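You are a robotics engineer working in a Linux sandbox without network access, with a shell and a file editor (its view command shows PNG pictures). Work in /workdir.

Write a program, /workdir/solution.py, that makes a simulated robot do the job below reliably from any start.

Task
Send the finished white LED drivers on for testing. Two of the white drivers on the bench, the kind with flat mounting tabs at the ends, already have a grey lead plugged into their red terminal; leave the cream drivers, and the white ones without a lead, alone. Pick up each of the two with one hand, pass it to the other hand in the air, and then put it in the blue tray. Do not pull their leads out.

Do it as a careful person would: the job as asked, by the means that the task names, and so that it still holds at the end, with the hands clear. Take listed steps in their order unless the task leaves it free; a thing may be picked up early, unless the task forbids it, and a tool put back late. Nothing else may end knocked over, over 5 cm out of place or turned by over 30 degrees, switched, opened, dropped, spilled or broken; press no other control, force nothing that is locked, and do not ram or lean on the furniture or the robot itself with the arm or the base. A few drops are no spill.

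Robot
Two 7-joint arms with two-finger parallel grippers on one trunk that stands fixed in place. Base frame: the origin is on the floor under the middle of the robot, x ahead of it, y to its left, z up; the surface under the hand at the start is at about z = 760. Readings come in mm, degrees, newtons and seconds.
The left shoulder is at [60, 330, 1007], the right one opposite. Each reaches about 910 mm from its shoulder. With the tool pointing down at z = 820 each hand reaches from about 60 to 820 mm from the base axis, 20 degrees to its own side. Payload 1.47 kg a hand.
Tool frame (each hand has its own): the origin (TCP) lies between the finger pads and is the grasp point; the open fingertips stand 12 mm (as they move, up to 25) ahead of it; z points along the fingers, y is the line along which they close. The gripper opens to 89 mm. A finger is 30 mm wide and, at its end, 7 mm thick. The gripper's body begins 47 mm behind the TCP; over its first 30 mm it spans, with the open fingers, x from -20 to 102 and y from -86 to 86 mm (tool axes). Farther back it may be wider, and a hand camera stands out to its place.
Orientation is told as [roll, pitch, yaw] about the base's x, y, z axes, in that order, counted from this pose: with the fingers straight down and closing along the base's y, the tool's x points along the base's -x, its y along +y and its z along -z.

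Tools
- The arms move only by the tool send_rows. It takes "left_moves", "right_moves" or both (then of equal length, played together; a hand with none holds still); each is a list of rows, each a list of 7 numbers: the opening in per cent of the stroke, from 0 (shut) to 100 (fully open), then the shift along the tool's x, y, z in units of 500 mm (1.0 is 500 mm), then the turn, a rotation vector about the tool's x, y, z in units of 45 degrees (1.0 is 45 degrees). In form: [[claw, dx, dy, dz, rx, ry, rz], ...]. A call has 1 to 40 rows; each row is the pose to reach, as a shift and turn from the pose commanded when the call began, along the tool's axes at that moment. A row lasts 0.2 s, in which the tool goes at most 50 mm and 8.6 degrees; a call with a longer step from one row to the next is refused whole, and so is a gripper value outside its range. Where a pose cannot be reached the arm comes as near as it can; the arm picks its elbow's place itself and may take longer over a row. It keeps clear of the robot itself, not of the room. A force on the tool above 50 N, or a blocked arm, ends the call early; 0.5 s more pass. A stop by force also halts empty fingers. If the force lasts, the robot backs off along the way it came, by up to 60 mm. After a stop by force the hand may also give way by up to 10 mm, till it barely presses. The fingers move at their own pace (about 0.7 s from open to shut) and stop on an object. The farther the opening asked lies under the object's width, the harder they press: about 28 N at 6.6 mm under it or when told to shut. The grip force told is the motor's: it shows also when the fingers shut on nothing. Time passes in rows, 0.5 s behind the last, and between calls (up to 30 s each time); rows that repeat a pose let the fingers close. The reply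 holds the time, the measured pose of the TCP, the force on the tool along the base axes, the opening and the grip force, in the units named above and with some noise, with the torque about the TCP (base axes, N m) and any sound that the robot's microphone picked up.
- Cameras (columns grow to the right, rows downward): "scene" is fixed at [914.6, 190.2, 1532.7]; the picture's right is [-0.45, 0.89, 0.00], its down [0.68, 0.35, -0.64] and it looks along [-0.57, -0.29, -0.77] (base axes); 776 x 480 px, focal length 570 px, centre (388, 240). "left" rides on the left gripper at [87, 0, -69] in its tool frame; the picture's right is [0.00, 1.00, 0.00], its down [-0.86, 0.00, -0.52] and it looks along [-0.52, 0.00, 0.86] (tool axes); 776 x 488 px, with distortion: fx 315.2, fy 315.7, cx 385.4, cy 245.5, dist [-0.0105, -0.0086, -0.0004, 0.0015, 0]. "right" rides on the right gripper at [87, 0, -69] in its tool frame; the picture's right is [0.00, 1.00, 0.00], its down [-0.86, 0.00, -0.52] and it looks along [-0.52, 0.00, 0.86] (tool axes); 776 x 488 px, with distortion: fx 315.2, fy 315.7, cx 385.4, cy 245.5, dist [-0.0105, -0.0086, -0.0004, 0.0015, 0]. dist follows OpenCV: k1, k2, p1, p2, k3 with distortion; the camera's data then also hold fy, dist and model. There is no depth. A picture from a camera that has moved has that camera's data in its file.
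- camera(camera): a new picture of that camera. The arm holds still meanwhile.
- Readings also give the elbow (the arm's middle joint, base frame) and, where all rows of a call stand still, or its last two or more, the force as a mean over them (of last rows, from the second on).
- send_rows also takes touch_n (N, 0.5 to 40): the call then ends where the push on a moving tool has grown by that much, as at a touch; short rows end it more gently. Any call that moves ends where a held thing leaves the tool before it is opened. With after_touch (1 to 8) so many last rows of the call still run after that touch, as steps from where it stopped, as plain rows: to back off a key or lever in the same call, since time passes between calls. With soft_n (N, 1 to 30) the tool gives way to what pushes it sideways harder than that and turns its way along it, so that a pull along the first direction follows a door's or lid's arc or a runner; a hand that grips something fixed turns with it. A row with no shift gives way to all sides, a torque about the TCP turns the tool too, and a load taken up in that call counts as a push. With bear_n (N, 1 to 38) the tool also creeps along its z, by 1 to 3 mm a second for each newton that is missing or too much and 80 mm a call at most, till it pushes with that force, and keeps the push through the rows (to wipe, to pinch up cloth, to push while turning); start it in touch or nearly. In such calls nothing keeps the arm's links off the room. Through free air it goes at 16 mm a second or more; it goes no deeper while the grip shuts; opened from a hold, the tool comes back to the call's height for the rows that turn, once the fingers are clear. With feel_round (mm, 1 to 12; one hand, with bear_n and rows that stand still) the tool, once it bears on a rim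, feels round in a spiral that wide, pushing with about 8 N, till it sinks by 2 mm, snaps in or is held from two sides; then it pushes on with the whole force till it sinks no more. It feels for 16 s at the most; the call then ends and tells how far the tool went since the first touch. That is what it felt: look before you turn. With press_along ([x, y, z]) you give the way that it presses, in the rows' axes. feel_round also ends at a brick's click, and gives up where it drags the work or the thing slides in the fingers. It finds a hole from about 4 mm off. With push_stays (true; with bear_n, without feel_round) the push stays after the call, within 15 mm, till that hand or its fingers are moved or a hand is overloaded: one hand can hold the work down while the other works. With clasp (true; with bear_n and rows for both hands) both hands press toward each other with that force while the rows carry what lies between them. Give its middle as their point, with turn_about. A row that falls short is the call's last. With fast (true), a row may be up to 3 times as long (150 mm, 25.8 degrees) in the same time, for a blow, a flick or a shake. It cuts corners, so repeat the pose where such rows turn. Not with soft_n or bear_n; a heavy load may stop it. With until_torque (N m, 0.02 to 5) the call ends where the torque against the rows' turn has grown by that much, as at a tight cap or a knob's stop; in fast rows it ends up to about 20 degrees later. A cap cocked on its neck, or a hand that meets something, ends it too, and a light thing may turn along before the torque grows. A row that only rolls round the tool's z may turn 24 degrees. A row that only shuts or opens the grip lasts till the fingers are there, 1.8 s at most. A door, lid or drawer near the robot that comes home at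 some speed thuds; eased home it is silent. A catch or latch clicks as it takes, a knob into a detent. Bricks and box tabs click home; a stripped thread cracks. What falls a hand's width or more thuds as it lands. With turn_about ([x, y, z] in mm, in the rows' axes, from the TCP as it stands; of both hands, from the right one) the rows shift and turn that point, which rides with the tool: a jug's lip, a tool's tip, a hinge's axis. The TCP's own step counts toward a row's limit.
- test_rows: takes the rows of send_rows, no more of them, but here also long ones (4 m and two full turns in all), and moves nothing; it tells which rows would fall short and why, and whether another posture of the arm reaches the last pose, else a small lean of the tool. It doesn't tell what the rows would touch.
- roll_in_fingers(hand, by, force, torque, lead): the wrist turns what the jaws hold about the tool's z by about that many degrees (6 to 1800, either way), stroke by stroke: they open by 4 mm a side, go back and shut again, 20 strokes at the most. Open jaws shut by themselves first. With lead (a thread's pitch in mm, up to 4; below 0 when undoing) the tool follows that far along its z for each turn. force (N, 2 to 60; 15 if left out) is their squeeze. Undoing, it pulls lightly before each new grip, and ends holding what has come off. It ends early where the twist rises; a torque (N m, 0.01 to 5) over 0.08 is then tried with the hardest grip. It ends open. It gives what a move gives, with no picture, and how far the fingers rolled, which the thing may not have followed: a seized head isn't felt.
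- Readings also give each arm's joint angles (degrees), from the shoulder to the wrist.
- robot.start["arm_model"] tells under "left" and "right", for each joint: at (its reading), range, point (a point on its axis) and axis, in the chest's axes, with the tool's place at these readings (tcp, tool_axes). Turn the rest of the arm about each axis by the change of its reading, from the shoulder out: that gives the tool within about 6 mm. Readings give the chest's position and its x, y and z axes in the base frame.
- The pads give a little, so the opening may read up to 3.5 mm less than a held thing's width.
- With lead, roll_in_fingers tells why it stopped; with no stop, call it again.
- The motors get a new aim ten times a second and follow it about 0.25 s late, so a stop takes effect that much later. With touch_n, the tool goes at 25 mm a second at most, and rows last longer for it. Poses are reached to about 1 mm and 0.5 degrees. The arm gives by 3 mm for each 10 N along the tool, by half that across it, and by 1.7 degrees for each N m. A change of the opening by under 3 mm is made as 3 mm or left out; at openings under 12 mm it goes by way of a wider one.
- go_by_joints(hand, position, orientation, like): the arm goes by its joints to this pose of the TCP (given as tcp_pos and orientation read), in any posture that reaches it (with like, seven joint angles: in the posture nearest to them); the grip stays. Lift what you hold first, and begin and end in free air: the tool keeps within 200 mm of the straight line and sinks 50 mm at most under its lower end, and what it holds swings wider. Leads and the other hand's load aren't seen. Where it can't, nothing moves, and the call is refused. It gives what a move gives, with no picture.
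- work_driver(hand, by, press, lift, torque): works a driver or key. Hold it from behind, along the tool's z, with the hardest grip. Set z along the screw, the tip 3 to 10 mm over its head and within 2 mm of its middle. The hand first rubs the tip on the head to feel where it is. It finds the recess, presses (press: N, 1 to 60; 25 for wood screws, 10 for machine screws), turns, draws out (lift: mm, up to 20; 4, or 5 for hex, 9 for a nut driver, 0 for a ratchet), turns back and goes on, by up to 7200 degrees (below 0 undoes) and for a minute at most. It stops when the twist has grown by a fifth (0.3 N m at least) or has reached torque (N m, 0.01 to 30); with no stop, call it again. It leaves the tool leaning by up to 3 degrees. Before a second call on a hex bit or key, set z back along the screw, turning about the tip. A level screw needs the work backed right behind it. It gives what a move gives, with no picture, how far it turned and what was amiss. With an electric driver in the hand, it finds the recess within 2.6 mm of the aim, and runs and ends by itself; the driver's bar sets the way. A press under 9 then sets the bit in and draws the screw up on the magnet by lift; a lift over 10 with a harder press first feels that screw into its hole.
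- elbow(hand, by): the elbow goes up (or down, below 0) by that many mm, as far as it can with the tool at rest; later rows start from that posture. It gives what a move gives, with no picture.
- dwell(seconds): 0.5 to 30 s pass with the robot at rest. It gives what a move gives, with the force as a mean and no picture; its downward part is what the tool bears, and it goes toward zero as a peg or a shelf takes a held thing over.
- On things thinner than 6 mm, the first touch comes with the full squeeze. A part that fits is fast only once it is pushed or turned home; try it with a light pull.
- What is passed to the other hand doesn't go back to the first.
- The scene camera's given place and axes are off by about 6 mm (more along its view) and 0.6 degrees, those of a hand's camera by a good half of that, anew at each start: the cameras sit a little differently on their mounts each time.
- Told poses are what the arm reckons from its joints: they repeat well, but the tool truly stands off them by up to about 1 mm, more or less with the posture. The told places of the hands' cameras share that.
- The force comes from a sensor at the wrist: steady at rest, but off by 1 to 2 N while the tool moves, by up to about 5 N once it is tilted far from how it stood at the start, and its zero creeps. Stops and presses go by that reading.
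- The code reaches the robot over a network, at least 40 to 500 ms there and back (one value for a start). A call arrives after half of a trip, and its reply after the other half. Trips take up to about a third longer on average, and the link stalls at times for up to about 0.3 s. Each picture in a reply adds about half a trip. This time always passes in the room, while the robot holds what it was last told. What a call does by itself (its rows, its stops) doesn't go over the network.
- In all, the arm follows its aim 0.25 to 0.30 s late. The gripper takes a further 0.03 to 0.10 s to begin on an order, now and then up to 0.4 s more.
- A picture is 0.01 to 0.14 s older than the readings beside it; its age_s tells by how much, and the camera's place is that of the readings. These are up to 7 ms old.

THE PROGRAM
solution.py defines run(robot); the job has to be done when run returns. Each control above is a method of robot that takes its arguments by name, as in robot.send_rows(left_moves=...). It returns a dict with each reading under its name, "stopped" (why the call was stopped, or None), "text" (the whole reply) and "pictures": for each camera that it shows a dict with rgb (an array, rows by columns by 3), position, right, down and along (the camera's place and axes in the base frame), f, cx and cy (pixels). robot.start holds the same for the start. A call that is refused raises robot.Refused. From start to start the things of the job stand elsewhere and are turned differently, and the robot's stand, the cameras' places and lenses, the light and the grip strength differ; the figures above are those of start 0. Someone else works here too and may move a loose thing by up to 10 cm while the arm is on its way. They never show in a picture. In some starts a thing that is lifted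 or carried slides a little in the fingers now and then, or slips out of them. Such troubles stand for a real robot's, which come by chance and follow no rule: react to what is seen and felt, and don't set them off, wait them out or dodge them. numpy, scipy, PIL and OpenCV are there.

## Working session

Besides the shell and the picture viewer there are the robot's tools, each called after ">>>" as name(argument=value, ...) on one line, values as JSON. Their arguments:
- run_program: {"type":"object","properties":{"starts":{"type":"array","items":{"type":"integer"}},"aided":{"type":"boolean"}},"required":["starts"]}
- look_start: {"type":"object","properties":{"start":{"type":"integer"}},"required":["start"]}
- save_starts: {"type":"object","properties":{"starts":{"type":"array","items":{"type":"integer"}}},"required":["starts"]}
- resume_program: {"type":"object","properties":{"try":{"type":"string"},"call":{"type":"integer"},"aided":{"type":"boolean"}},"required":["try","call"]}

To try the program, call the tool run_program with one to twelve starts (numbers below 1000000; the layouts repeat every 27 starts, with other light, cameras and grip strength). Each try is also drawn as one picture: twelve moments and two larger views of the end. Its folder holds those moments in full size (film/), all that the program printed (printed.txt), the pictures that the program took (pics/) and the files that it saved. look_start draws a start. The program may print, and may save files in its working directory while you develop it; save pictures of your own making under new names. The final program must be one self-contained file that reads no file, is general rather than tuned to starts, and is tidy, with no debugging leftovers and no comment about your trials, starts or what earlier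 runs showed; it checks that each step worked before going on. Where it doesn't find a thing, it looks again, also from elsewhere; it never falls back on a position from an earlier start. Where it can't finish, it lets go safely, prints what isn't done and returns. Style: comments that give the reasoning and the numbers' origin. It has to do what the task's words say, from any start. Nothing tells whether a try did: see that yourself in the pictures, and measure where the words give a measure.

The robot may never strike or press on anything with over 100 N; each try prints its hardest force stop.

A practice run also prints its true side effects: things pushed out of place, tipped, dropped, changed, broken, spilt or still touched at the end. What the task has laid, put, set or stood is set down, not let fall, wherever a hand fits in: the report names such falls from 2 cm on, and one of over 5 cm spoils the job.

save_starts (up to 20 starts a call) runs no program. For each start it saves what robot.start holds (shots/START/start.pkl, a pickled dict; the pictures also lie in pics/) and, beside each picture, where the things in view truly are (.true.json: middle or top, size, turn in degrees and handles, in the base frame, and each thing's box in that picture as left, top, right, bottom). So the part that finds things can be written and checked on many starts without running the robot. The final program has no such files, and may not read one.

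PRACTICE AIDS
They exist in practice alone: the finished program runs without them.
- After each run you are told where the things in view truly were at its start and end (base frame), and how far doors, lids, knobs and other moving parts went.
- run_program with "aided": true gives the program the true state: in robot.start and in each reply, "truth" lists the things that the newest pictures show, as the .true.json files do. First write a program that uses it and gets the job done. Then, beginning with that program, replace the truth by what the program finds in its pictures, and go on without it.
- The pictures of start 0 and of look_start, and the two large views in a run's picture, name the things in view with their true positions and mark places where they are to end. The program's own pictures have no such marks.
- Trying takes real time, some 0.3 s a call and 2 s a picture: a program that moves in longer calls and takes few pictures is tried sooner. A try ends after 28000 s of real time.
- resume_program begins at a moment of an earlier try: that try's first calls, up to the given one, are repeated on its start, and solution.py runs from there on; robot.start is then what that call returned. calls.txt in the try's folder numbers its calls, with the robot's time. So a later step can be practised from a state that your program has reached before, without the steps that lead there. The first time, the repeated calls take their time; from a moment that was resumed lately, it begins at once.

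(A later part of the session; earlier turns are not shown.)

>>> run_program(starts=[120,121,122,123,124,125,126,127,128,129], aided=false)

```text
start 120: the program ran to its end; ended at 205 s after 90 calls; force stops 0; side effects: none; picture: runs/034_start120/film.png
truly, at the start (base frame, mm): wired flanged led driver middle [455.0, 127.0, 770.0], turned -137.0 degrees; tray wired top [477.0, -384.0, 763.0], turned 135.0 degrees; wired flanged led driver middle [532.0, 222.0, 770.0], turned 147.0 degrees; TO TEST tray middle [477.0, -384.0, 780.0], turned 135.0 degrees; lead plug middle [401.0, 51.0, 764.0], turned to -0.7 degrees (shut 0.0, open 75.0); lead plug middle [453.0, 64.0, 766.0], turned to -0.2 degrees (shut 0.0, open 75.0); lead plug middle [462.0, 86.0, 769.0], turned to -1.4 degrees (shut 0.0, open 75.0); lead cable middle [448.0, 74.0, 762.0], turned to -0.6 degrees (shut 0.0, open 75.0); lead plug middle [482.0, 55.0, 768.0], turned to -0.5 degrees (shut 0.0, open 75.0); terminal release button middle [443.0, 153.0, 775.0], slid to -0.0 (shut 0.0, open 2.0); output lead middle [486.0, 88.0, 762.0], turned -68.0 degrees; lead plug middle [499.0, 76.0, 764.0], turned to 0.0 degrees (shut 0.0, open 75.0); output lead middle [452.0, 166.0, 772.0], turned -137.0 degrees; lead cable middle [499.0, 90.0, 765.0], turned to -0.2 degrees (shut 0.0, open 75.0); lead cable middle [511.0, 105.0, 767.0], turned to -1.2 degrees (shut 0.0, open 75.0); lead cable middle [523.0, 88.0, 768.0], turned to -1.0 degrees (shut 0.0, open 75.0)
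truly, at the end (base frame, mm): wired flanged led driver middle [442.0, -357.0, 774.0], turned 135.0 degrees; tray wired top [478.0, -384.0, 763.0], turned 135.0 degrees; wired flanged led driver middle [519.0, -407.0, 774.0], turned -45.0 degrees; output lead middle [438.0, -396.0, 773.0], turned 135.0 degrees; flanged led driver middle [584.0, 335.0, 874.0], turned 30.0 degrees; lead cable middle [457.0, -425.0, 771.0], turned to -3.6 degrees (shut 0.0, open 75.0); terminal screwdriver middle [419.0, 489.0, 768.0], turned 60.0 degrees; flanged led driver middle [583.0, 337.0, 853.0], turned 30.0 degrees; TO TEST tray middle [478.0, -384.0, 780.0], turned 135.0 degrees; flanged led driver middle [555.0, 302.0, 833.0], turned 27.0 degrees; lead cable middle [500.0, -344.0, 774.0], turned to -3.4 degrees (shut 0.0, open 75.0); lead plug middle [485.0, -470.0, 771.0], turned to -1.7 degrees (shut 0.0, open 75.0); lead plug middle [464.0, -305.0, 773.0], turned to -1.5 degrees (shut 0.0, open 75.0); flanged led driver middle [583.0, 336.0, 833.0], turned 30.0 degrees; flanged led driver middle [620.0, 350.0, 874.0], turned 30.0 degrees; flanged led driver middle [553.0, 305.0, 812.0], turned 28.0 degrees
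truly, parts that move: lead plug turns from 0 (shut) to 75 (open) degrees: -0.7 at the start, -0.7 to -0.6 on the way, -0.6 at the end; lead plug turns from 0 (shut) to 75 (open) degrees: -0.2 at the start, -0.2 to -0.2 on the way, -0.2 at the end; lead plug turns from 0 (shut) to 75 (open) degrees: -1.4 at the start, -1.4 to -1.4 on the way, -1.4 at the end; lead cable turns from 0 (shut) to 75 (open) degrees: -0.6 at the start, -0.6 to -0.6 on the way, -0.6 at the end; lead plug turns from 0 (shut) to 75 (open) degrees: -0.5 at the start, -0.5 to -0.5 on the way, -0.5 at the end; terminal release button slides from 0 (shut) to 2 (open) mm: -0 at the start, -0 to -0 on the way, -0 at the end; lead plug turns from 0 (shut) to 75 (open) degrees: 0 at the start, 0 to 0 on the way, 0 at the end; lead cable turns from 0 (shut) to 75 (open) degrees: -0.2 at the start, -0.2 to -0.2 on the way, -0.2 at the end
Both drivers lie in the tray.

start 121: the program ran to its end; ended at 568 s after 214 calls; force stops 0; side effects: none; picture: runs/034_start121/film.png
truly, at the start (base frame, mm): wired flanged led driver middle [505.0, 127.0, 770.0], turned -137.0 degrees; tray wired top [543.0, -417.0, 763.0], turned -149.0 degrees; wired flanged led driver middle [582.0, 222.0, 770.0], turned 147.0 degrees; lead plug middle [451.0, 51.0, 764.0], turned to -0.7 degrees (shut 0.0, open 75.0); lead plug middle [503.0, 64.0, 766.0], turned to -0.2 degrees (shut 0.0, open 75.0); lead plug middle [512.0, 86.0, 769.0], turned to -1.4 degrees (shut 0.0, open 75.0); lead cable middle [498.0, 74.0, 762.0], turned to -0.6 degrees (shut 0.0, open 75.0); lead plug middle [532.0, 55.0, 768.0], turned to -0.5 degrees (shut 0.0, open 75.0); terminal release button middle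 [493.0, 153.0, 775.0], slid to -0.0 (shut 0.0, open 2.0); output lead middle [536.0, 88.0, 762.0], turned -68.0 degrees; lead plug middle [549.0, 76.0, 764.0], turned to 0.0 degrees (shut 0.0, open 75.0); lead cable middle [549.0, 90.0, 765.0], turned to -0.2 degrees (shut 0.0, open 75.0); TO TEST tray middle [543.0, -417.0, 780.0], turned -149.0 degrees; lead cable middle [561.0, 105.0, 767.0], turned to -1.2 degrees (shut 0.0, open 75.0); output lead middle [502.0, 166.0, 772.0], turned -137.0 degrees; lead cable middle [573.0, 88.0, 768.0], turned to -1.0 degrees (shut 0.0, open 75.0)
truly, at the end (base frame, mm): wired flanged led driver middle [601.0, -418.0, 774.0], turned 35.0 degrees; tray wired top [543.0, -417.0, 763.0], turned -149.0 degrees; wired flanged led driver middle [576.0, 14.0, 778.0], turned 136.0 degrees; terminal screwdriver middle [469.0, 489.0, 768.0], turned 60.0 degrees; lead plug middle [483.0, -443.0, 771.0], turned to -1.8 degrees (shut 0.0, open 75.0); lead cable middle [532.0, -422.0, 771.0], turned to -3.6 degrees (shut 0.0, open 75.0); TO TEST tray middle [543.0, -417.0, 780.0], turned -149.0 degrees; flanged led driver middle [634.0, 335.0, 874.0], turned 30.0 degrees; flanged led driver middle [605.0, 302.0, 833.0], turned 27.0 degrees; flanged led driver middle [633.0, 337.0, 853.0], turned 30.0 degrees; terminal release button middle [564.0, 458.0, 779.0], slid to -0.0 (shut 0.0, open 2.0); led driver middle [566.0, 433.0, 770.0], turned -157.0 degrees; flanged led driver middle [603.0, 305.0, 812.0], turned 28.0 degrees; flanged led driver middle [633.0, 336.0, 833.0], turned 30.0 degrees; flanged led driver middle [670.0, 350.0, 874.0], turned 30.0 degrees; flanged led driver middle [632.0, 338.0, 812.0], turned 31.0 degrees
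truly, parts that move: lead plug turns from 0 (shut) to 75 (open) degrees: -0.7 at the start, -0.7 to -0.6 on the way, -0.6 at the end; lead plug turns from 0 (shut) to 75 (open) degrees: -0.2 at the start, -0.2 to -0.2 on the way, -0.2 at the end; lead plug turns from 0 (shut) to 75 (open) degrees: -1.4 at the start, -1.4 to -1.4 on the way, -1.4 at the end; lead cable turns from 0 (shut) to 75 (open) degrees: -0.6 at the start, -0.6 to -0.6 on the way, -0.6 at the end; lead plug turns from 0 (shut) to 75 (open) degrees: -0.5 at the start, -0.5 to -0.5 on the way, -0.5 at the end; terminal release button slides from 0 (shut) to 2 (open) mm: -0 at the start, -0 to -0 on the way, -0 at the end; lead plug turns from 0 (shut) to 75 (open) degrees: 0 at the start, 0 to 0 on the way, 0 at the end; lead cable turns from 0 (shut) to 75 (open) degrees: -0.2 at the start, -0.2 to -0.2 on the way, -0.2 at the end
Setback: the driver slipped out of the left hand.
Setback: the driver slipped out of the right hand.
Setback: the driver slipped out of the right hand.
Setback: something lies where the driver should go.
Setback: something lies where the driver should go.
Setback: something lies where the driver should go.
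Setback: the driver slipped out of the right hand.
Setback: it was lost and could not be found again.
Not done: 1 of the two drivers not set down in the tray.

start 122: the program ran to its end; ended at 177 s after 89 calls; force stops 0; side effects: none; picture: runs/034_start122/film.png
truly, at the start (base frame, mm): wired flanged led driver middle [505.0, 77.0, 770.0], turned -137.0 degrees; tray wired top [508.0, -193.0, 763.0], turned 151.0 degrees; wired flanged led driver middle [582.0, 172.0, 770.0], turned 147.0 degrees; TO TEST tray middle [508.0, -193.0, 780.0], turned 151.0 degrees; output lead middle [502.0, 116.0, 772.0], turned -137.0 degrees; terminal release button middle [493.0, 103.0, 775.0], slid to -0.0 (shut 0.0, open 2.0); lead cable middle [522.0, 145.0, 772.0], turned to 1.6 degrees (shut 0.0, open 75.0); flanged led driver middle [605.0, 252.0, 833.0], turned 27.0 degrees; flanged led driver middle [634.0, 285.0, 874.0], turned 30.0 degrees; lead plug middle [551.0, 188.0, 766.0], turned to 0.4 degrees (shut 0.0, open 75.0); flanged led driver middle [603.0, 255.0, 812.0], turned 28.0 degrees; flanged led driver middle [633.0, 287.0, 853.0], turned 30.0 degrees; lead plug middle [542.0, 94.0, 764.0], turned to -0.9 degrees (shut 0.0, open 75.0); flanged led driver middle [604.0, 253.0, 791.0], turned 28.0 degrees; flanged led driver middle [633.0, 286.0, 833.0], turned 30.0 degrees; lead plug middle [512.0, 36.0, 769.0], turned to -1.4 degrees (shut 0.0, open 75.0)
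truly, at the end (base frame, mm): wired flanged led driver middle [467.0, -177.0, 774.0], turned 151.0 degrees; tray wired top [508.0, -193.0, 763.0], turned 151.0 degrees; wired flanged led driver middle [553.0, -204.0, 774.0], turned -29.0 degrees; terminal screwdriver middle [469.0, 439.0, 768.0], turned 60.0 degrees; led driver middle [566.0, 383.0, 770.0], turned -157.0 degrees; flanged led driver middle [634.0, 285.0, 874.0], turned 30.0 degrees; lead plug middle [539.0, -274.0, 771.0], turned to -1.4 degrees (shut 0.0, open 75.0); flanged led driver middle [633.0, 287.0, 853.0], turned 30.0 degrees; lead cable middle [499.0, -238.0, 771.0], turned to -3.6 degrees (shut 0.0, open 75.0); lead plug middle [456.0, 585.0, 769.0], turned to 0.6 degrees (shut 0.0, open 75.0); output lead middle [474.0, -215.0, 773.0], turned 151.0 degrees; flanged led driver middle [605.0, 252.0, 833.0], turned 27.0 degrees; flanged led driver middle [633.0, 286.0, 833.0], turned 30.0 degrees; flanged led driver middle [603.0, 255.0, 812.0], turned 28.0 degrees; flanged led driver middle [670.0, 300.0, 874.0], turned 30.0 degrees; lead plug middle [461.0, 603.0, 766.0], turned to -0.0 degrees (shut 0.0, open 75.0)
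truly, parts that move: terminal release button slides from 0 (shut) to 2 (open) mm: -0 at the start, -0 to -0 on the way, -0 at the end; lead cable turns from 0 (shut) to 75 (open) degrees: 1.6 at the start, -3.6 to 3.1 on the way, -3.6 at the end; lead plug turns from 0 (shut) to 75 (open) degrees: 0.4 at the start, 0.4 to 0.4 on the way, 0.4 at the end; lead plug turns from 0 (shut) to 75 (open) degrees: -0.9 at the start, -0.9 to 0.1 on the way, 0.1 at the end; lead plug turns from 0 (shut) to 75 (open) degrees: -1.4 at the start, -1.4 to -1.4 on the way, -1.4 at the end; lead plug turns from 0 (shut) to 75 (open) degrees: 0.4 at the start, 0.1 to 1 on the way, 1 at the end; lead cable turns from 0 (shut) to 75 (open) degrees: 1.6 at the start, 1.5 to 1.6 on the way, 1.5 at the end; lead cable turns from 0 (shut) to 75 (open) degrees: -1.2 at the start, -1.2 to -1.2 on the way, -1.2 at the end
Both drivers lie in the tray.

start 123: the program ran to its end; ended at 198 s after 87 calls; force stops 0; side effects: none; picture: runs/034_start123/film.png
truly, at the start (base frame, mm): wired flanged led driver middle [455.0, 177.0, 770.0], turned -137.0 degrees; tray wired top [446.0, -85.0, 763.0], turned -45.0 degrees; wired flanged led driver middle [532.0, 272.0, 770.0], turned 147.0 degrees; TO TEST tray middle [446.0, -85.0, 780.0], turned -45.0 degrees; lead plug middle [546.0, 40.0, 765.0], turned to -0.8 degrees (shut 0.0, open 75.0); terminal release button middle [443.0, 203.0, 775.0], slid to -0.0 (shut 0.0, open 2.0); output lead middle [452.0, 216.0, 772.0], turned -137.0 degrees; flanged led driver middle [584.0, 385.0, 874.0], turned 30.0 degrees; flanged led driver middle [555.0, 352.0, 833.0], turned 27.0 degrees; lead cable middle [472.0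, 245.0, 772.0], turned to 1.6 degrees (shut 0.0, open 75.0); lead plug middle [586.0, 45.0, 764.0], turned to -0.1 degrees (shut 0.0, open 75.0); lead plug middle [482.0, 105.0, 768.0], turned to -0.5 degrees (shut 0.0, open 75.0); lead plug middle [401.0, 101.0, 764.0], turned to -0.7 degrees (shut 0.0, open 75.0); flanged led driver middle [583.0, 387.0, 853.0], turned 30.0 degrees; lead plug middle [453.0, 114.0, 766.0], turned to -0.2 degrees (shut 0.0, open 75.0); lead cable middle [592.0, 66.0, 768.0], turned to -0.8 degrees (shut 0.0, open 75.0)
truly, at the end (base frame, mm): wired flanged led driver middle [411.0, -58.0, 774.0], turned 136.0 degrees; tray wired top [446.0, -85.0, 763.0], turned -45.0 degrees; wired flanged led driver middle [487.0, -106.0, 774.0], turned -45.0 degrees; flanged led driver middle [584.0, 385.0, 874.0], turned 30.0 degrees; flanged led driver middle [555.0, 352.0, 833.0], turned 27.0 degrees; flanged led driver middle [583.0, 387.0, 853.0], turned 30.0 degrees; flanged led driver middle [553.0, 355.0, 812.0], turned 28.0 degrees; flanged led driver middle [583.0, 386.0, 833.0], turned 30.0 degrees; flanged led driver middle [620.0, 400.0, 874.0], turned 30.0 degrees; flanged led driver middle [582.0, 388.0, 812.0], turned 31.0 degrees; flanged led driver middle [618.0, 403.0, 853.0], turned 29.0 degrees; flanged led driver middle [554.0, 353.0, 791.0], turned 28.0 degrees; flanged led driver middle [616.0, 406.0, 833.0], turned 29.0 degrees; flanged led driver middle [583.0, 386.0, 791.0], turned 30.0 degrees; flanged led driver middle [555.0, 352.0, 770.0], turned 28.0 degrees; flanged led driver middle [617.0, 405.0, 812.0], turned 30.0 degrees
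truly, parts that move: lead plug turns from 0 (shut) to 75 (open) degrees: -0.8 at the start, -0.8 to -0.8 on the way, -0.8 at the end; terminal release button slides from 0 (shut) to 2 (open) mm: -0 at the start, -0 to -0 on the way, -0 at the end; lead cable turns from 0 (shut) to 75 (open) degrees: 1.6 at the start, 1.6 to 1.6 on the way, 1.6 at the end; lead plug turns from 0 (shut) to 75 (open) degrees: -0.1 at the start, -0.1 to -0.1 on the way, -0.1 at the end; lead plug turns from 0 (shut) to 75 (open) degrees: -0.5 at the start, -0.5 to -0.5 on the way, -0.5 at the end; lead plug turns from 0 (shut) to 75 (open) degrees: -0.7 at the start, -0.7 to -0.6 on the way, -0.6 at the end; lead plug turns from 0 (shut) to 75 (open) degrees: -0.2 at the start, -0.2 to -0.2 on the way, -0.2 at the end; lead cable turns from 0 (shut) to 75 (open) degrees: -0.8 at the start, -0.8 to -0.8 on the way, -0.8 at the end
Both drivers lie in the tray.

start 124: the program ran to its end; ended at 186 s after 89 calls; force stops 0; side effects: none; picture: runs/034_start124/film.png
truly, at the start (base frame, mm): wired flanged led driver middle [555.0, 177.0, 770.0], turned -137.0 degrees; tray wired top [548.0, -241.0, 763.0], turned 170.0 degrees; wired flanged led driver middle [632.0, 272.0, 770.0], turned 147.0 degrees; terminal release button middle [543.0, 203.0, 775.0], slid to -0.0 (shut 0.0, open 2.0); lead plug middle [501.0, 101.0, 764.0], turned to -0.7 degrees (shut 0.0, open 75.0); output lead middle [552.0, 216.0, 772.0], turned -137.0 degrees; TO TEST tray middle [548.0, -241.0, 780.0], turned 170.0 degrees; lead plug middle [562.0, 136.0, 769.0], turned to -1.4 degrees (shut 0.0, open 75.0); lead plug middle [553.0, 114.0, 766.0], turned to -0.2 degrees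 (shut 0.0, open 75.0); lead cable middle [548.0, 124.0, 762.0], turned to -0.6 degrees (shut 0.0, open 75.0); lead cable middle [572.0, 245.0, 772.0], turned to 1.6 degrees (shut 0.0, open 75.0); lead plug middle [582.0, 105.0, 768.0], turned to -0.5 degrees (shut 0.0, open 75.0); output lead middle [586.0, 138.0, 762.0], turned -68.0 degrees; lead plug middle [592.0, 194.0, 764.0], turned to -0.9 degrees (shut 0.0, open 75.0); lead cable middle [599.0, 140.0, 765.0], turned to -0.2 degrees (shut 0.0, open 75.0); lead plug middle [599.0, 126.0, 764.0], turned to 0.0 degrees (shut 0.0, open 75.0)
truly, at the end (base frame, mm): wired flanged led driver middle [504.0, -236.0, 774.0], turned 171.0 degrees; tray wired top [548.0, -241.0, 763.0], turned 170.0 degrees; wired flanged led driver middle [593.0, -236.0, 774.0], turned -10.0 degrees; output lead middle [524.0, -270.0, 773.0], turned 171.0 degrees; lead cable middle [556.0, -282.0, 771.0], turned to -3.5 degrees (shut 0.0, open 75.0); flanged led driver middle [655.0, 352.0, 833.0], turned 27.0 degrees; flanged led driver middle [684.0, 385.0, 874.0], turned 30.0 degrees; TO TEST tray middle [548.0, -241.0, 780.0], turned 170.0 degrees; lead plug middle [605.0, -302.0, 772.0], turned to -1.3 degrees (shut 0.0, open 75.0); lead plug middle [490.0, -185.0, 773.0], turned to -1.4 degrees (shut 0.0, open 75.0); lead cable middle [542.0, -196.0, 774.0], turned to -3.5 degrees (shut 0.0, open 75.0); output lead middle [574.0, -202.0, 775.0], turned -10.0 degrees; terminal release button middle [589.0, -208.0, 770.0], slid to -0.0 (shut 0.0, open 2.0); lead plug middle [592.0, 194.0, 764.0], turned to 0.1 degrees (shut 0.0, open 75.0); lead plug middle [559.0, 144.0, 766.0], turned to -1.0 degrees (shut 0.0, open 75.0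); lead cable middle [608.0, 164.0, 765.0], turned to -0.8 degrees (shut 0.0, open 75.0)
truly, parts that move: terminal release button slides from 0 (shut) to 2 (open) mm: -0 at the start, -0 to -0 on the way, -0 at the end; lead plug turns from 0 (shut) to 75 (open) degrees: -0.7 at the start, -0.7 to -0.6 on the way, -0.6 at the end; lead plug turns from 0 (shut) to 75 (open) degrees: -1.4 at the start, -1.4 to -1.4 on the way, -1.4 at the end; lead plug turns from 0 (shut) to 75 (open) degrees: -0.2 at the start, -0.2 to -0.2 on the way, -0.2 at the end; lead cable turns from 0 (shut) to 75 (open) degrees: -0.6 at the start, -0.6 to -0.6 on the way, -0.6 at the end; lead cable turns from 0 (shut) to 75 (open) degrees: 1.6 at the start, 1.6 to 1.6 on the way, 1.6 at the end; lead plug turns from 0 (shut) to 75 (open) degrees: -0.5 at the start, -0.5 to -0.5 on the way, -0.5 at the end; lead plug turns from 0 (shut) to 75 (open) degrees: -0.9 at the start, -0.9 to 0.1 on the way, 0.1 at the end
Both drivers lie in the tray.

start 125: the program ran to its end; ended at 254 s after 110 calls; force stops 0; side effects: none; picture: runs/034_start125/film.png
truly, at the start (base frame, mm): wired flanged led driver middle [505.0, 127.0, 770.0], turned -137.0 degrees; tray wired top [527.0, -304.0, 763.0], turned 90.0 degrees; wired flanged led driver middle [582.0, 222.0, 770.0], turned 147.0 degrees; terminal release button middle [493.0, 153.0, 775.0], slid to -0.0 (shut 0.0, open 2.0); output lead middle [502.0, 166.0, 772.0], turned -137.0 degrees; lead cable middle [522.0, 195.0, 772.0], turned to 1.6 degrees (shut 0.0, open 75.0); lead plug middle [512.0, 86.0, 769.0], turned to -1.4 degrees (shut 0.0, open 75.0); TO TEST tray middle [527.0, -304.0, 780.0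], turned 90.0 degrees; lead plug middle [451.0, 51.0, 764.0], turned to -0.7 degrees (shut 0.0, open 75.0); lead cable middle [498.0, 74.0, 762.0], turned to -0.6 degrees (shut 0.0, open 75.0); lead plug middle [503.0, 64.0, 766.0], turned to -0.2 degrees (shut 0.0, open 75.0); lead plug middle [542.0, 144.0, 764.0], turned to -0.9 degrees (shut 0.0, open 75.0); output lead middle [536.0, 88.0, 762.0], turned -68.0 degrees; lead plug middle [532.0, 55.0, 768.0], turned to -0.5 degrees (shut 0.0, open 75.0); lead cable middle [561.0, 105.0, 767.0], turned to -1.2 degrees (shut 0.0, open 75.0); flanged led driver middle [605.0, 302.0, 833.0], turned 27.0 degrees
truly, at the end (base frame, mm): wired flanged led driver middle [520.0, -258.0, 774.0], turned 90.0 degrees; tray wired top [527.0, -304.0, 763.0], turned 90.0 degrees; wired flanged led driver middle [542.0, -349.0, 774.0], turned -90.0 degrees; lead plug middle [472.0, -369.0, 771.0], turned to -1.9 degrees (shut 0.0, open 75.0); lead cable middle [483.0, -317.0, 771.0], turned to -3.8 degrees (shut 0.0, open 75.0); output lead middle [490.0, -283.0, 773.0], turned 90.0 degrees; flanged led driver middle [634.0, 335.0, 874.0], turned 30.0 degrees; TO TEST tray middle [527.0, -304.0, 780.0], turned 90.0 degrees; flanged led driver middle [605.0, 302.0, 833.0], turned 27.0 degrees; flanged led driver middle [603.0, 305.0, 812.0], turned 28.0 degrees; terminal release button middle [569.0, -340.0, 770.0], slid to -0.0 (shut 0.0, open 2.0); output lead middle [573.0, -325.0, 775.0], turned -90.0 degrees; flanged led driver middle [670.0, 350.0, 874.0], turned 30.0 degrees; lead cable middle [573.0, -291.0, 774.0], turned to -3.7 degrees (shut 0.0, open 75.0); lead plug middle [576.0, -238.0, 773.0], turned to -1.6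 degrees (shut 0.0, open 75.0); lead plug middle [542.0, 144.0, 764.0], turned to 0.1 degrees (shut 0.0, open 75.0)
truly, parts that move: terminal release button slides from 0 (shut) to 2 (open) mm: -0 at the start, -0 to -0 on the way, -0 at the end; lead cable turns from 0 (shut) to 75 (open) degrees: 1.6 at the start, 1.5 to 1.6 on the way, 1.5 at the end; lead plug turns from 0 (shut) to 75 (open) degrees: -1.4 at the start, -1.4 to -1.4 on the way, -1.4 at the end; lead plug turns from 0 (shut) to 75 (open) degrees: -0.7 at the start, -0.7 to -0.6 on the way, -0.6 at the end; lead cable turns from 0 (shut) to 75 (open) degrees: -0.6 at the start, -0.7 to -0.6 on the way, -0.6 at the end; lead plug turns from 0 (shut) to 75 (open) degrees: -0.2 at the start, -0.2 to -0.2 on the way, -0.2 at the end; lead plug turns from 0 (shut) to 75 (open) degrees: -0.9 at the start, -0.9 to 0.1 on the way, 0.1 at the end; lead plug turns from 0 (shut) to 75 (open) degrees: -0.5 at the start, -0.5 to -0.5 on the way, -0.5 at the end
Setback: the driver slipped out of the left hand.
Both drivers lie in the tray.

start 126: the program ran to its end; ended at 184 s after 91 calls; force stops 0; side effects: none; picture: runs/034_start126/film.png
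truly, at the start (base frame, mm): wired flanged led driver middle [505.0, 177.0, 770.0], turned -137.0 degrees; tray wired top [528.0, -139.0, 763.0], turned 108.0 degrees; wired flanged led driver middle [582.0, 272.0, 770.0], turned 147.0 degrees; flanged led driver middle [605.0, 352.0, 833.0], turned 27.0 degrees; flanged led driver middle [634.0, 385.0, 874.0], turned 30.0 degrees; flanged led driver middle [633.0, 387.0, 853.0], turned 30.0 degrees; flanged led driver middle [603.0, 355.0, 812.0], turned 28.0 degrees; lead cable middle [522.0, 245.0, 772.0], turned to 1.6 degrees (shut 0.0, open 75.0); output lead middle [502.0, 216.0, 772.0], turned -137.0 degrees; terminal release button middle [493.0, 203.0, 775.0], slid to -0.0 (shut 0.0, open 2.0); lead plug middle [551.0, 288.0, 766.0], turned to 0.4 degrees (shut 0.0, open 75.0); flanged led driver middle [633.0, 386.0, 833.0], turned 30.0 degrees; flanged led driver middle [604.0, 353.0, 791.0], turned 28.0 degrees; flanged led driver middle [670.0, 400.0, 874.0], turned 30.0 degrees; flanged led driver middle [632.0, 388.0, 812.0], turned 31.0 degrees; terminal release button middle [604.0, 290.0, 775.0], slid to -0.0 (shut 0.0, open 2.0)
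truly, at the end (base frame, mm): wired flanged led driver middle [509.0, -97.0, 774.0], turned 109.0 degrees; tray wired top [528.0, -139.0, 763.0], turned 108.0 degrees; wired flanged led driver middle [551.0, -180.0, 774.0], turned -71.0 degrees; terminal screwdriver middle [469.0, 539.0, 768.0], turned 60.0 degrees; flanged led driver middle [634.0, 385.0, 874.0], turned 30.0 degrees; flanged led driver middle [605.0, 352.0, 833.0], turned 27.0 degrees; flanged led driver middle [633.0, 387.0, 853.0], turned 30.0 degrees; flanged led driver middle [603.0, 355.0, 812.0], turned 28.0 degrees; flanged led driver middle [633.0, 386.0, 833.0], turned 30.0 degrees; flanged led driver middle [604.0, 353.0, 791.0], turned 28.0 degrees; led driver middle [566.0, 483.0, 770.0], turned -157.0 degrees; flanged led driver middle [670.0, 400.0, 874.0], turned 30.0 degrees; flanged led driver middle [632.0, 388.0, 812.0], turned 31.0 degrees; flanged led driver middle [668.0, 403.0, 853.0], turned 29.0 degrees; lead plug middle [499.0, -218.0, 771.0], turned to -1.7 degrees (shut 0.0, open 75.0); flanged led driver middle [605.0, 352.0, 770.0], turned 28.0 degrees
truly, parts that move: lead cable turns from 0 (shut) to 75 (open) degrees: 1.6 at the start, -3.6 to 3.4 on the way, 3.4 at the end; terminal release button slides from 0 (shut) to 2 (open) mm: -0 at the start, -0 to -0 on the way, -0 at the end; lead plug turns from 0 (shut) to 75 (open) degrees: 0.4 at the start, -1.7 to 1.1 on the way, -1.7 at the end; lead cable turns from 0 (shut) to 75 (open) degrees: 1.6 at the start, 1.6 to 1.6 on the way, 1.6 at the end; lead plug turns from 0 (shut) to 75 (open) degrees: -0.9 at the start, -0.9 to -0.9 on the way, -0.9 at the end; lead plug turns from 0 (shut) to 75 (open) degrees: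 -1.4 at the start, -1.4 to -1.4 on the way, -1.4 at the end; lead cable turns from 0 (shut) to 75 (open) degrees: -1.2 at the start, -1.2 to -1.2 on the way, -1.2 at the end; lead cable turns from 0 (shut) to 75 (open) degrees: -0.2 at the start, -0.2 to -0.2 on the way, -0.2 at the end
Both drivers lie in the tray.

start 127: the program ran to its end; ended at 184 s after 92 calls; force stops 0; side effects: none; picture: runs/034_start127/film.png
truly, at the start (base frame, mm): wired flanged led driver middle [505.0, 77.0, 770.0], turned -137.0 degrees; tray wired top [471.0, -223.0, 763.0], turned -79.0 degrees; wired flanged led driver middle [582.0, 172.0, 770.0], turned 147.0 degrees; flanged led driver middle [605.0, 252.0, 833.0], turned 27.0 degrees; flanged led driver middle [634.0, 285.0, 874.0], turned 30.0 degrees; flanged led driver middle [633.0, 287.0, 853.0], turned 30.0 degrees; flanged led driver middle [603.0, 255.0, 812.0], turned 28.0 degrees; flanged led driver middle [633.0, 286.0, 833.0], turned 30.0 degrees; lead cable middle [522.0, 145.0, 772.0], turned to 1.6 degrees (shut 0.0, open 75.0); flanged led driver middle [670.0, 300.0, 874.0], turned 30.0 degrees; flanged led driver middle [604.0, 253.0, 791.0], turned 28.0 degrees; lead plug middle [551.0, 188.0, 766.0], turned to 0.4 degrees (shut 0.0, open 75.0); output lead middle [502.0, 116.0, 772.0], turned -137.0 degrees; terminal release button middle [493.0, 103.0, 775.0], slid to -0.0 (shut 0.0, open 2.0); flanged led driver middle [632.0, 288.0, 812.0], turned 31.0 degrees; flanged led driver middle [668.0, 303.0, 853.0], turned 29.0 degrees
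truly, at the end (base frame, mm): wired flanged led driver middle [458.0, -181.0, 774.0], turned 101.0 degrees; tray wired top [471.0, -223.0, 763.0], turned -79.0 degrees; wired flanged led driver middle [491.0, -264.0, 774.0], turned -79.0 degrees; terminal screwdriver middle [469.0, 439.0, 768.0], turned 60.0 degrees; lead plug middle [432.0, -299.0, 771.0], turned to -1.8 degrees (shut 0.0, open 75.0); terminal release button middle [564.0, 408.0, 779.0], slid to -0.0 (shut 0.0, open 2.0); lead cable middle [433.0, -246.0, 771.0], turned to -4.0 degrees (shut 0.0, open 75.0); led driver middle [566.0, 383.0, 770.0], turned -157.0 degrees; flanged led driver middle [634.0, 285.0, 874.0], turned 30.0 degrees; flanged led driver middle [633.0, 287.0, 853.0], turned 30.0 degrees; output lead middle [433.0, -211.0, 773.0], turned 101.0 degrees; terminal release button middle [515.0, -251.0, 770.0], slid to -0.0 (shut 0.0, open 2.0); TO TEST tray middle [471.0, -223.0, 780.0], turned -79.0 degrees; flanged led driver middle [605.0, 252.0, 833.0], turned 27.0 degrees; output lead middle [516.0, -235.0, 775.0], turned -79.0 degrees; flanged led driver middle [633.0, 286.0, 833.0], turned 30.0 degrees
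truly, parts that move: lead cable turns from 0 (shut) to 75 (open) degrees: 1.6 at the start, -4 to 3.3 on the way, -4 at the end; lead plug turns from 0 (shut) to 75 (open) degrees: 0.4 at the start, -1.8 to 1.1 on the way, -1.8 at the end; terminal release button slides from 0 (shut) to 2 (open) mm: -0 at the start, -0 to -0 on the way, -0 at the end; lead plug turns from 0 (shut) to 75 (open) degrees: -1.4 at the start, -1.4 to -1.4 on the way, -1.4 at the end; lead cable turns from 0 (shut) to 75 (open) degrees: 1.6 at the start, 1.5 to 1.6 on the way, 1.5 at the end; lead plug turns from 0 (shut) to 75 (open) degrees: -0.9 at the start, -0.9 to -0.9 on the way, -0.9 at the end; lead cable turns from 0 (shut) to 75 (open) degrees: -1.2 at the start, -1.2 to -1.2 on the way, -1.2 at the end; lead cable turns from 0 (shut) to 75 (open) degrees: -0.6 at the start, -0.6 to -0.6 on the way, -0.6 at the end
Both drivers lie in the tray.

start 128: the program ran to its end; ended at 201 s after 101 calls; force stops 0; side effects: none; picture: runs/034_start128/film.png
truly, at the start (base frame, mm): wired flanged led driver middle [505.0, 177.0, 770.0], turned -137.0 degrees; tray wired top [461.0, -190.0, 763.0], turned -95.0 degrees; wired flanged led driver middle [582.0, 272.0, 770.0], turned 147.0 degrees; terminal release button middle [493.0, 203.0, 775.0], slid to -0.0 (shut 0.0, open 2.0); output lead middle [502.0, 216.0, 772.0], turned -137.0 degrees; lead cable middle [522.0, 245.0, 772.0], turned to 1.6 degrees (shut 0.0, open 75.0); lead plug middle [542.0, 194.0, 764.0], turned to -0.9 degrees (shut 0.0, open 75.0); lead plug middle [512.0, 136.0, 769.0], turned to -1.4 degrees (shut 0.0, open 75.0); lead cable middle [561.0, 155.0, 767.0], turned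 to -1.2 degrees (shut 0.0, open 75.0); lead cable middle [549.0, 140.0, 765.0], turned to -0.2 degrees (shut 0.0, open 75.0); output lead middle [536.0, 138.0, 762.0], turned -68.0 degrees; lead cable middle [498.0, 124.0, 762.0], turned to -0.6 degrees (shut 0.0, open 75.0); lead plug middle [503.0, 114.0, 766.0], turned to -0.2 degrees (shut 0.0, open 75.0); lead plug middle [582.0, 181.0, 764.0], turned to -0.9 degrees (shut 0.0, open 75.0); lead cable middle [573.0, 138.0, 768.0], turned to -1.0 degrees (shut 0.0, open 75.0); lead plug middle [549.0, 126.0, 764.0], turned to 0.0 degrees (shut 0.0, open 75.0)
truly, at the end (base frame, mm): wired flanged led driver middle [465.0, -144.0, 774.0], turned 85.0 degrees; tray wired top [463.0, -189.0, 763.0], turned -95.0 degrees; wired flanged led driver middle [476.0, -237.0, 774.0], turned -95.0 degrees; terminal screwdriver middle [469.0, 539.0, 768.0], turned 60.0 degrees; flanged led driver middle [634.0, 385.0, 874.0], turned 30.0 degrees; flanged led driver middle [605.0, 352.0, 833.0], turned 27.0 degrees; flanged led driver middle [633.0, 387.0, 853.0], turned 30.0 degrees; lead plug middle [407.0, -250.0, 772.0], turned to -1.1 degrees (shut 0.0, open 75.0); flanged led driver middle [603.0, 355.0, 812.0], turned 28.0 degrees; flanged led driver middle [633.0, 386.0, 833.0], turned 30.0 degrees; flanged led driver middle [604.0, 353.0, 791.0], turned 28.0 degrees; led driver middle [566.0, 483.0, 770.0], turned -157.0 degrees; flanged led driver middle [670.0, 400.0, 874.0], turned 30.0 degrees; flanged led driver middle [632.0, 388.0, 812.0], turned 31.0 degrees; flanged led driver middle [668.0, 403.0, 853.0], turned 29.0 degrees; terminal release button middle [503.0, -231.0, 770.0], slid to -0.0 (shut 0.0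, open 2.0)
truly, parts that move: terminal release button slides from 0 (shut) to 2 (open) mm: -0 at the start, -0 to -0 on the way, -0 at the end; lead cable turns from 0 (shut) to 75 (open) degrees: 1.6 at the start, 1.5 to 1.6 on the way, 1.5 at the end; lead plug turns from 0 (shut) to 75 (open) degrees: -0.9 at the start, -0.9 to -0.9 on the way, -0.9 at the end; lead plug turns from 0 (shut) to 75 (open) degrees: -1.4 at the start, -1.4 to -1.4 on the way, -1.4 at the end; lead cable turns from 0 (shut) to 75 (open) degrees: -1.2 at the start, -1.2 to -1.2 on the way, -1.2 at the end; lead cable turns from 0 (shut) to 75 (open) degrees: -0.2 at the start, -0.2 to -0.2 on the way, -0.2 at the end; lead cable turns from 0 (shut) to 75 (open) degrees: -0.6 at the start, -0.6 to -0.6 on the way, -0.6 at the end; lead plug turns from 0 (shut) to 75 (open) degrees: -0.2 at the start, -0.2 to -0.2 on the way, -0.2 at the end
Setback: something lies where the driver should go.
Both drivers lie in the tray.

start 129: the program ran to its end; ended at 252 s after 111 calls; force stops 0; side effects: none; picture: runs/034_start129/film.png
truly, at the start (base frame, mm): wired flanged led driver middle [555.0, 177.0, 770.0], turned -137.0 degrees; tray wired top [567.0, -272.0, 763.0], turned -20.0 degrees; wired flanged led driver middle [632.0, 272.0, 770.0], turned 147.0 degrees; lead plug middle [501.0, 101.0, 764.0], turned to -0.7 degrees (shut 0.0, open 75.0); terminal release button middle [543.0, 203.0, 775.0], slid to -0.0 (shut 0.0, open 2.0); output lead middle [552.0, 216.0, 772.0], turned -137.0 degrees; lead plug middle [562.0, 136.0, 769.0], turned to -1.4 degrees (shut 0.0, open 75.0); lead cable middle [548.0, 124.0, 762.0], turned to -0.6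 degrees (shut 0.0, open 75.0); lead plug middle [553.0, 114.0, 766.0], turned to -0.2 degrees (shut 0.0, open 75.0); lead cable middle [572.0, 245.0, 772.0], turned to 1.6 degrees (shut 0.0, open 75.0); lead plug middle [582.0, 105.0, 768.0], turned to -0.5 degrees (shut 0.0, open 75.0); output lead middle [586.0, 138.0, 762.0], turned -68.0 degrees; lead plug middle [592.0, 194.0, 764.0], turned to -0.9 degrees (shut 0.0, open 75.0); lead cable middle [599.0, 140.0, 765.0], turned to -0.2 degrees (shut 0.0, open 75.0); lead plug middle [599.0, 126.0, 764.0], turned to 0.0 degrees (shut 0.0, open 75.0); lead cable middle [611.0, 155.0, 767.0], turned to -1.2 degrees (shut 0.0, open 75.0)
truly, at the end (base frame, mm): wired flanged led driver middle [523.0, -262.0, 774.0], turned 160.0 degrees; tray wired top [567.0, -272.0, 763.0], turned -20.0 degrees; wired flanged led driver middle [613.0, -274.0, 774.0], turned -20.0 degrees; terminal screwdriver middle [519.0, 539.0, 768.0], turned 60.0 degrees; output lead middle [536.0, -299.0, 773.0], turned 160.0 degrees; lead cable middle [565.0, -317.0, 771.0], turned to -3.1 degrees (shut 0.0, open 75.0); flanged led driver middle [655.0, 352.0, 833.0], turned 27.0 degrees; flanged led driver middle [684.0, 385.0, 874.0], turned 30.0 degrees; TO TEST tray middle [567.0, -272.0, 780.0], turned -20.0 degrees; lead plug middle [610.0, -346.0, 772.0], turned to -1.3 degrees (shut 0.0, open 75.0); flanged led driver middle [653.0, 355.0, 812.0], turned 28.0 degrees; flanged led driver middle [683.0, 387.0, 853.0], turned 30.0 degrees; lead plug middle [520.0, -206.0, 773.0], turned to -1.4 degrees (shut 0.0, open 75.0); led driver middle [616.0, 483.0, 770.0], turned -157.0 degrees; flanged led driver middle [683.0, 386.0,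 833.0], turned 30.0 degrees; flanged led driver middle [654.0, 353.0, 791.0], turned 28.0 degrees
truly, parts that move: lead plug turns from 0 (shut) to 75 (open) degrees: -0.7 at the start, -0.7 to -0.6 on the way, -0.6 at the end; terminal release button slides from 0 (shut) to 2 (open) mm: -0 at the start, -0 to -0 on the way, -0 at the end; lead plug turns from 0 (shut) to 75 (open) degrees: -1.4 at the start, -1.4 to -1.4 on the way, -1.4 at the end; lead cable turns from 0 (shut) to 75 (open) degrees: -0.6 at the start, -0.6 to -0.6 on the way, -0.6 at the end; lead plug turns from 0 (shut) to 75 (open) degrees: -0.2 at the start, -0.2 to -0.2 on the way, -0.2 at the end; lead cable turns from 0 (shut) to 75 (open) degrees: 1.6 at the start, 1.6 to 1.6 on the way, 1.6 at the end; lead plug turns from 0 (shut) to 75 (open) degrees: -0.5 at the start, -0.5 to -0.5 on the way, -0.5 at the end; lead plug turns from 0 (shut) to 75 (open) degrees: -0.9 at the start, -0.9 to -0.9 on the way, -0.9 at the end
Setback: the driver slipped out of the left hand.
Both drivers lie in the tray.
```

View /workdir/runs/034_start121/film.png

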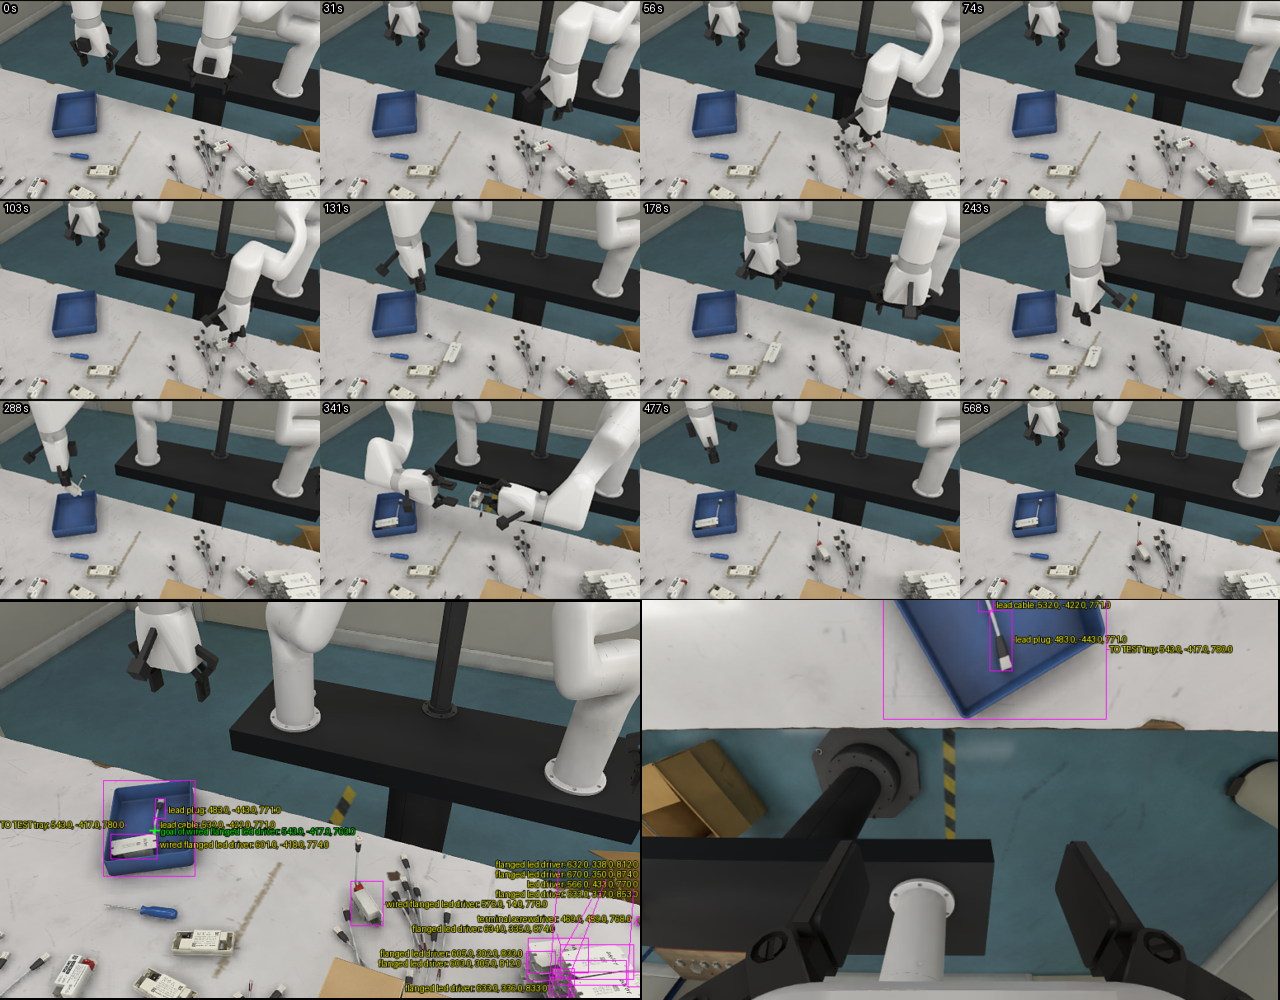

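```bash
cd /workdir; ls runs/034_start121 runs/034_start121/pics | head -100 | tr '\n' ' '; echo; sed -n 1,220p runs/034_start121/calls.txt | cut -c1-110 | sed -n '60,175p'
```

```text
runs/034_start121: calls.txt film film.png pics printed.txt solution.py  runs/034_start121/pics: 000_left.json 000_left.png 000_right.json 000_right.png 000_scene.json 000_scene.png 001_left.json 001_left.png 002_right.json 002_right.png 004_left.json 004_left.png 005_right.json 005_right.png 008_left.json 008_left.png 009_right.json 009_right.png 011_left.json 011_left.png 012_right.json 012_right.png 019_left.json 019_left.png 022_left.json 022_left.png 028_left.json 028_left.png 037_left.json 037_left.png 040_left.json 040_left.png 050_left.json 050_left.png 053_left.json 053_left.png 055_left.json 055_left.png 059_left.json 059_left.png 062_left.json 062_left.png 070_left.json 070_left.png 084_right.json 084_right.png 087_right.json 087_right.png 089_right.json 089_right.png 093_left.json 093_left.png 094_right.json 094_right.png 096_left.json 096_left.png 097_right.json 097_right.png 100_left.json 100_left.png 101_right.json 101_right.png 106_right.json 106_right.png 108_right.json 108_right.png 119_right.json 119_right.png 121_right.json 121_right.png 123_right.json 123_right.png 128_right.json 128_right.png 130_right.json 130_right.png 137_right.json 137_right.png 139_right.json 139_right.png 146_right.json 146_right.png 148_right.json 148_right.png 155_right.json 155_right.png 157_right.json 157_right.png 163_right.json 163_right.png 165_right.json 
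60 123.3 s send_rows
61 124.7 s send_rows
62 128.2 s send_rows
63 129.8 s send_rows
64 131.4 s send_rows
65 133.4 s send_rows
66 135.5 s send_rows
67 135.6 s camera
68 138.9 s send_rows
69 139.0 s camera
70 142.3 s send_rows
71 142.4 s camera
72 167.4 s send_rows
73 170.5 s send_rows
74 170.6 s camera
75 170.7 s camera
76 174.2 s send_rows
77 174.3 s camera
78 174.5 s camera
79 178.0 s send_rows
80 178.1 s camera
81 178.3 s camera
82 199.2 s send_rows
83 201.0 s send_rows
84 204.1 s send_rows
85 204.2 s camera
86 207.8 s send_rows
87 207.9 s camera
88 209.7 s send_rows
89 211.8 s send_rows
90 213.2 s send_rows
91 214.7 s send_rows
92 216.1 s send_rows
93 217.5 s send_rows
94 220.6 s send_rows
95 223.4 s send_rows
96 223.5 s camera
97 226.8 s send_rows
98 226.9 s camera
99 230.4 s send_rows
100 230.5 s camera
101 242.8 s send_rows
102 245.7 s send_rows
103 248.7 s send_rows
104 248.8 s camera
105 252.3 s send_rows
106 252.4 s camera
107 254.3 s send_rows
108 256.3 s send_rows
109 258.3 s send_rows
110 260.3 s send_rows
111 263.3 s send_rows
112 263.4 s camera
113 266.3 s send_rows
114 266.4 s camera
115 268.3 s send_rows
116 269.5 s send_rows
117 271.1 s send_rows
118 273.8 s send_rows
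119 276.4 s send_rows
120 276.5 s camera
121 278.6 s send_rows
122 278.8 s camera
123 279.9 s send_rows
124 281.1 s send_rows
125 282.7 s send_rows
126 285.3 s send_rows
127 288.0 s send_rows
128 288.1 s camera
129 290.2 s send_rows
130 290.3 s camera
131 291.4 s send_rows
132 292.5 s send_rows
133 293.9 s send_rows
134 296.5 s send_rows
135 299.2 s send_rows
136 299.3 s camera
137 301.4 s send_rows
138 301.5 s camera
139 302.6 s send_rows
140 303.7 s send_rows
141 305.1 s send_rows
142 306.3 s send_rows
143 307.6 s send_rows
144 308.8 s send_rows
145 308.9 s camera
146 314.8 s send_rows
147 319.1 s send_rows
148 322.1 s send_rows
149 322.2 s camera
150 325.8 s send_rows
151 325.9 s camera
152 327.7 s send_rows
153 329.7 s send_rows
154 331.3 s send_rows
155 333.2 s send_rows
156 337.4 s send_rows
157 340.8 s send_rows
158 340.9 s camera
159 342.5 s send_rows
160 344.5 s send_rows
161 346.2 s send_rows
162 347.6 s send_rows
163 349.0 s send_rows
164 352.5 s send_rows
165 353.5 s send_rows
166 354.9 s send_rows
167 357.4 s send_rows
168 359.9 s send_rows
169 360.0 s camera
170 363.3 s send_rows
171 363.4 s camera
172 366.9 s send_rows
173 367.0 s camera
174 395.3 s send_rows
175 398.4 s send_rows
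```

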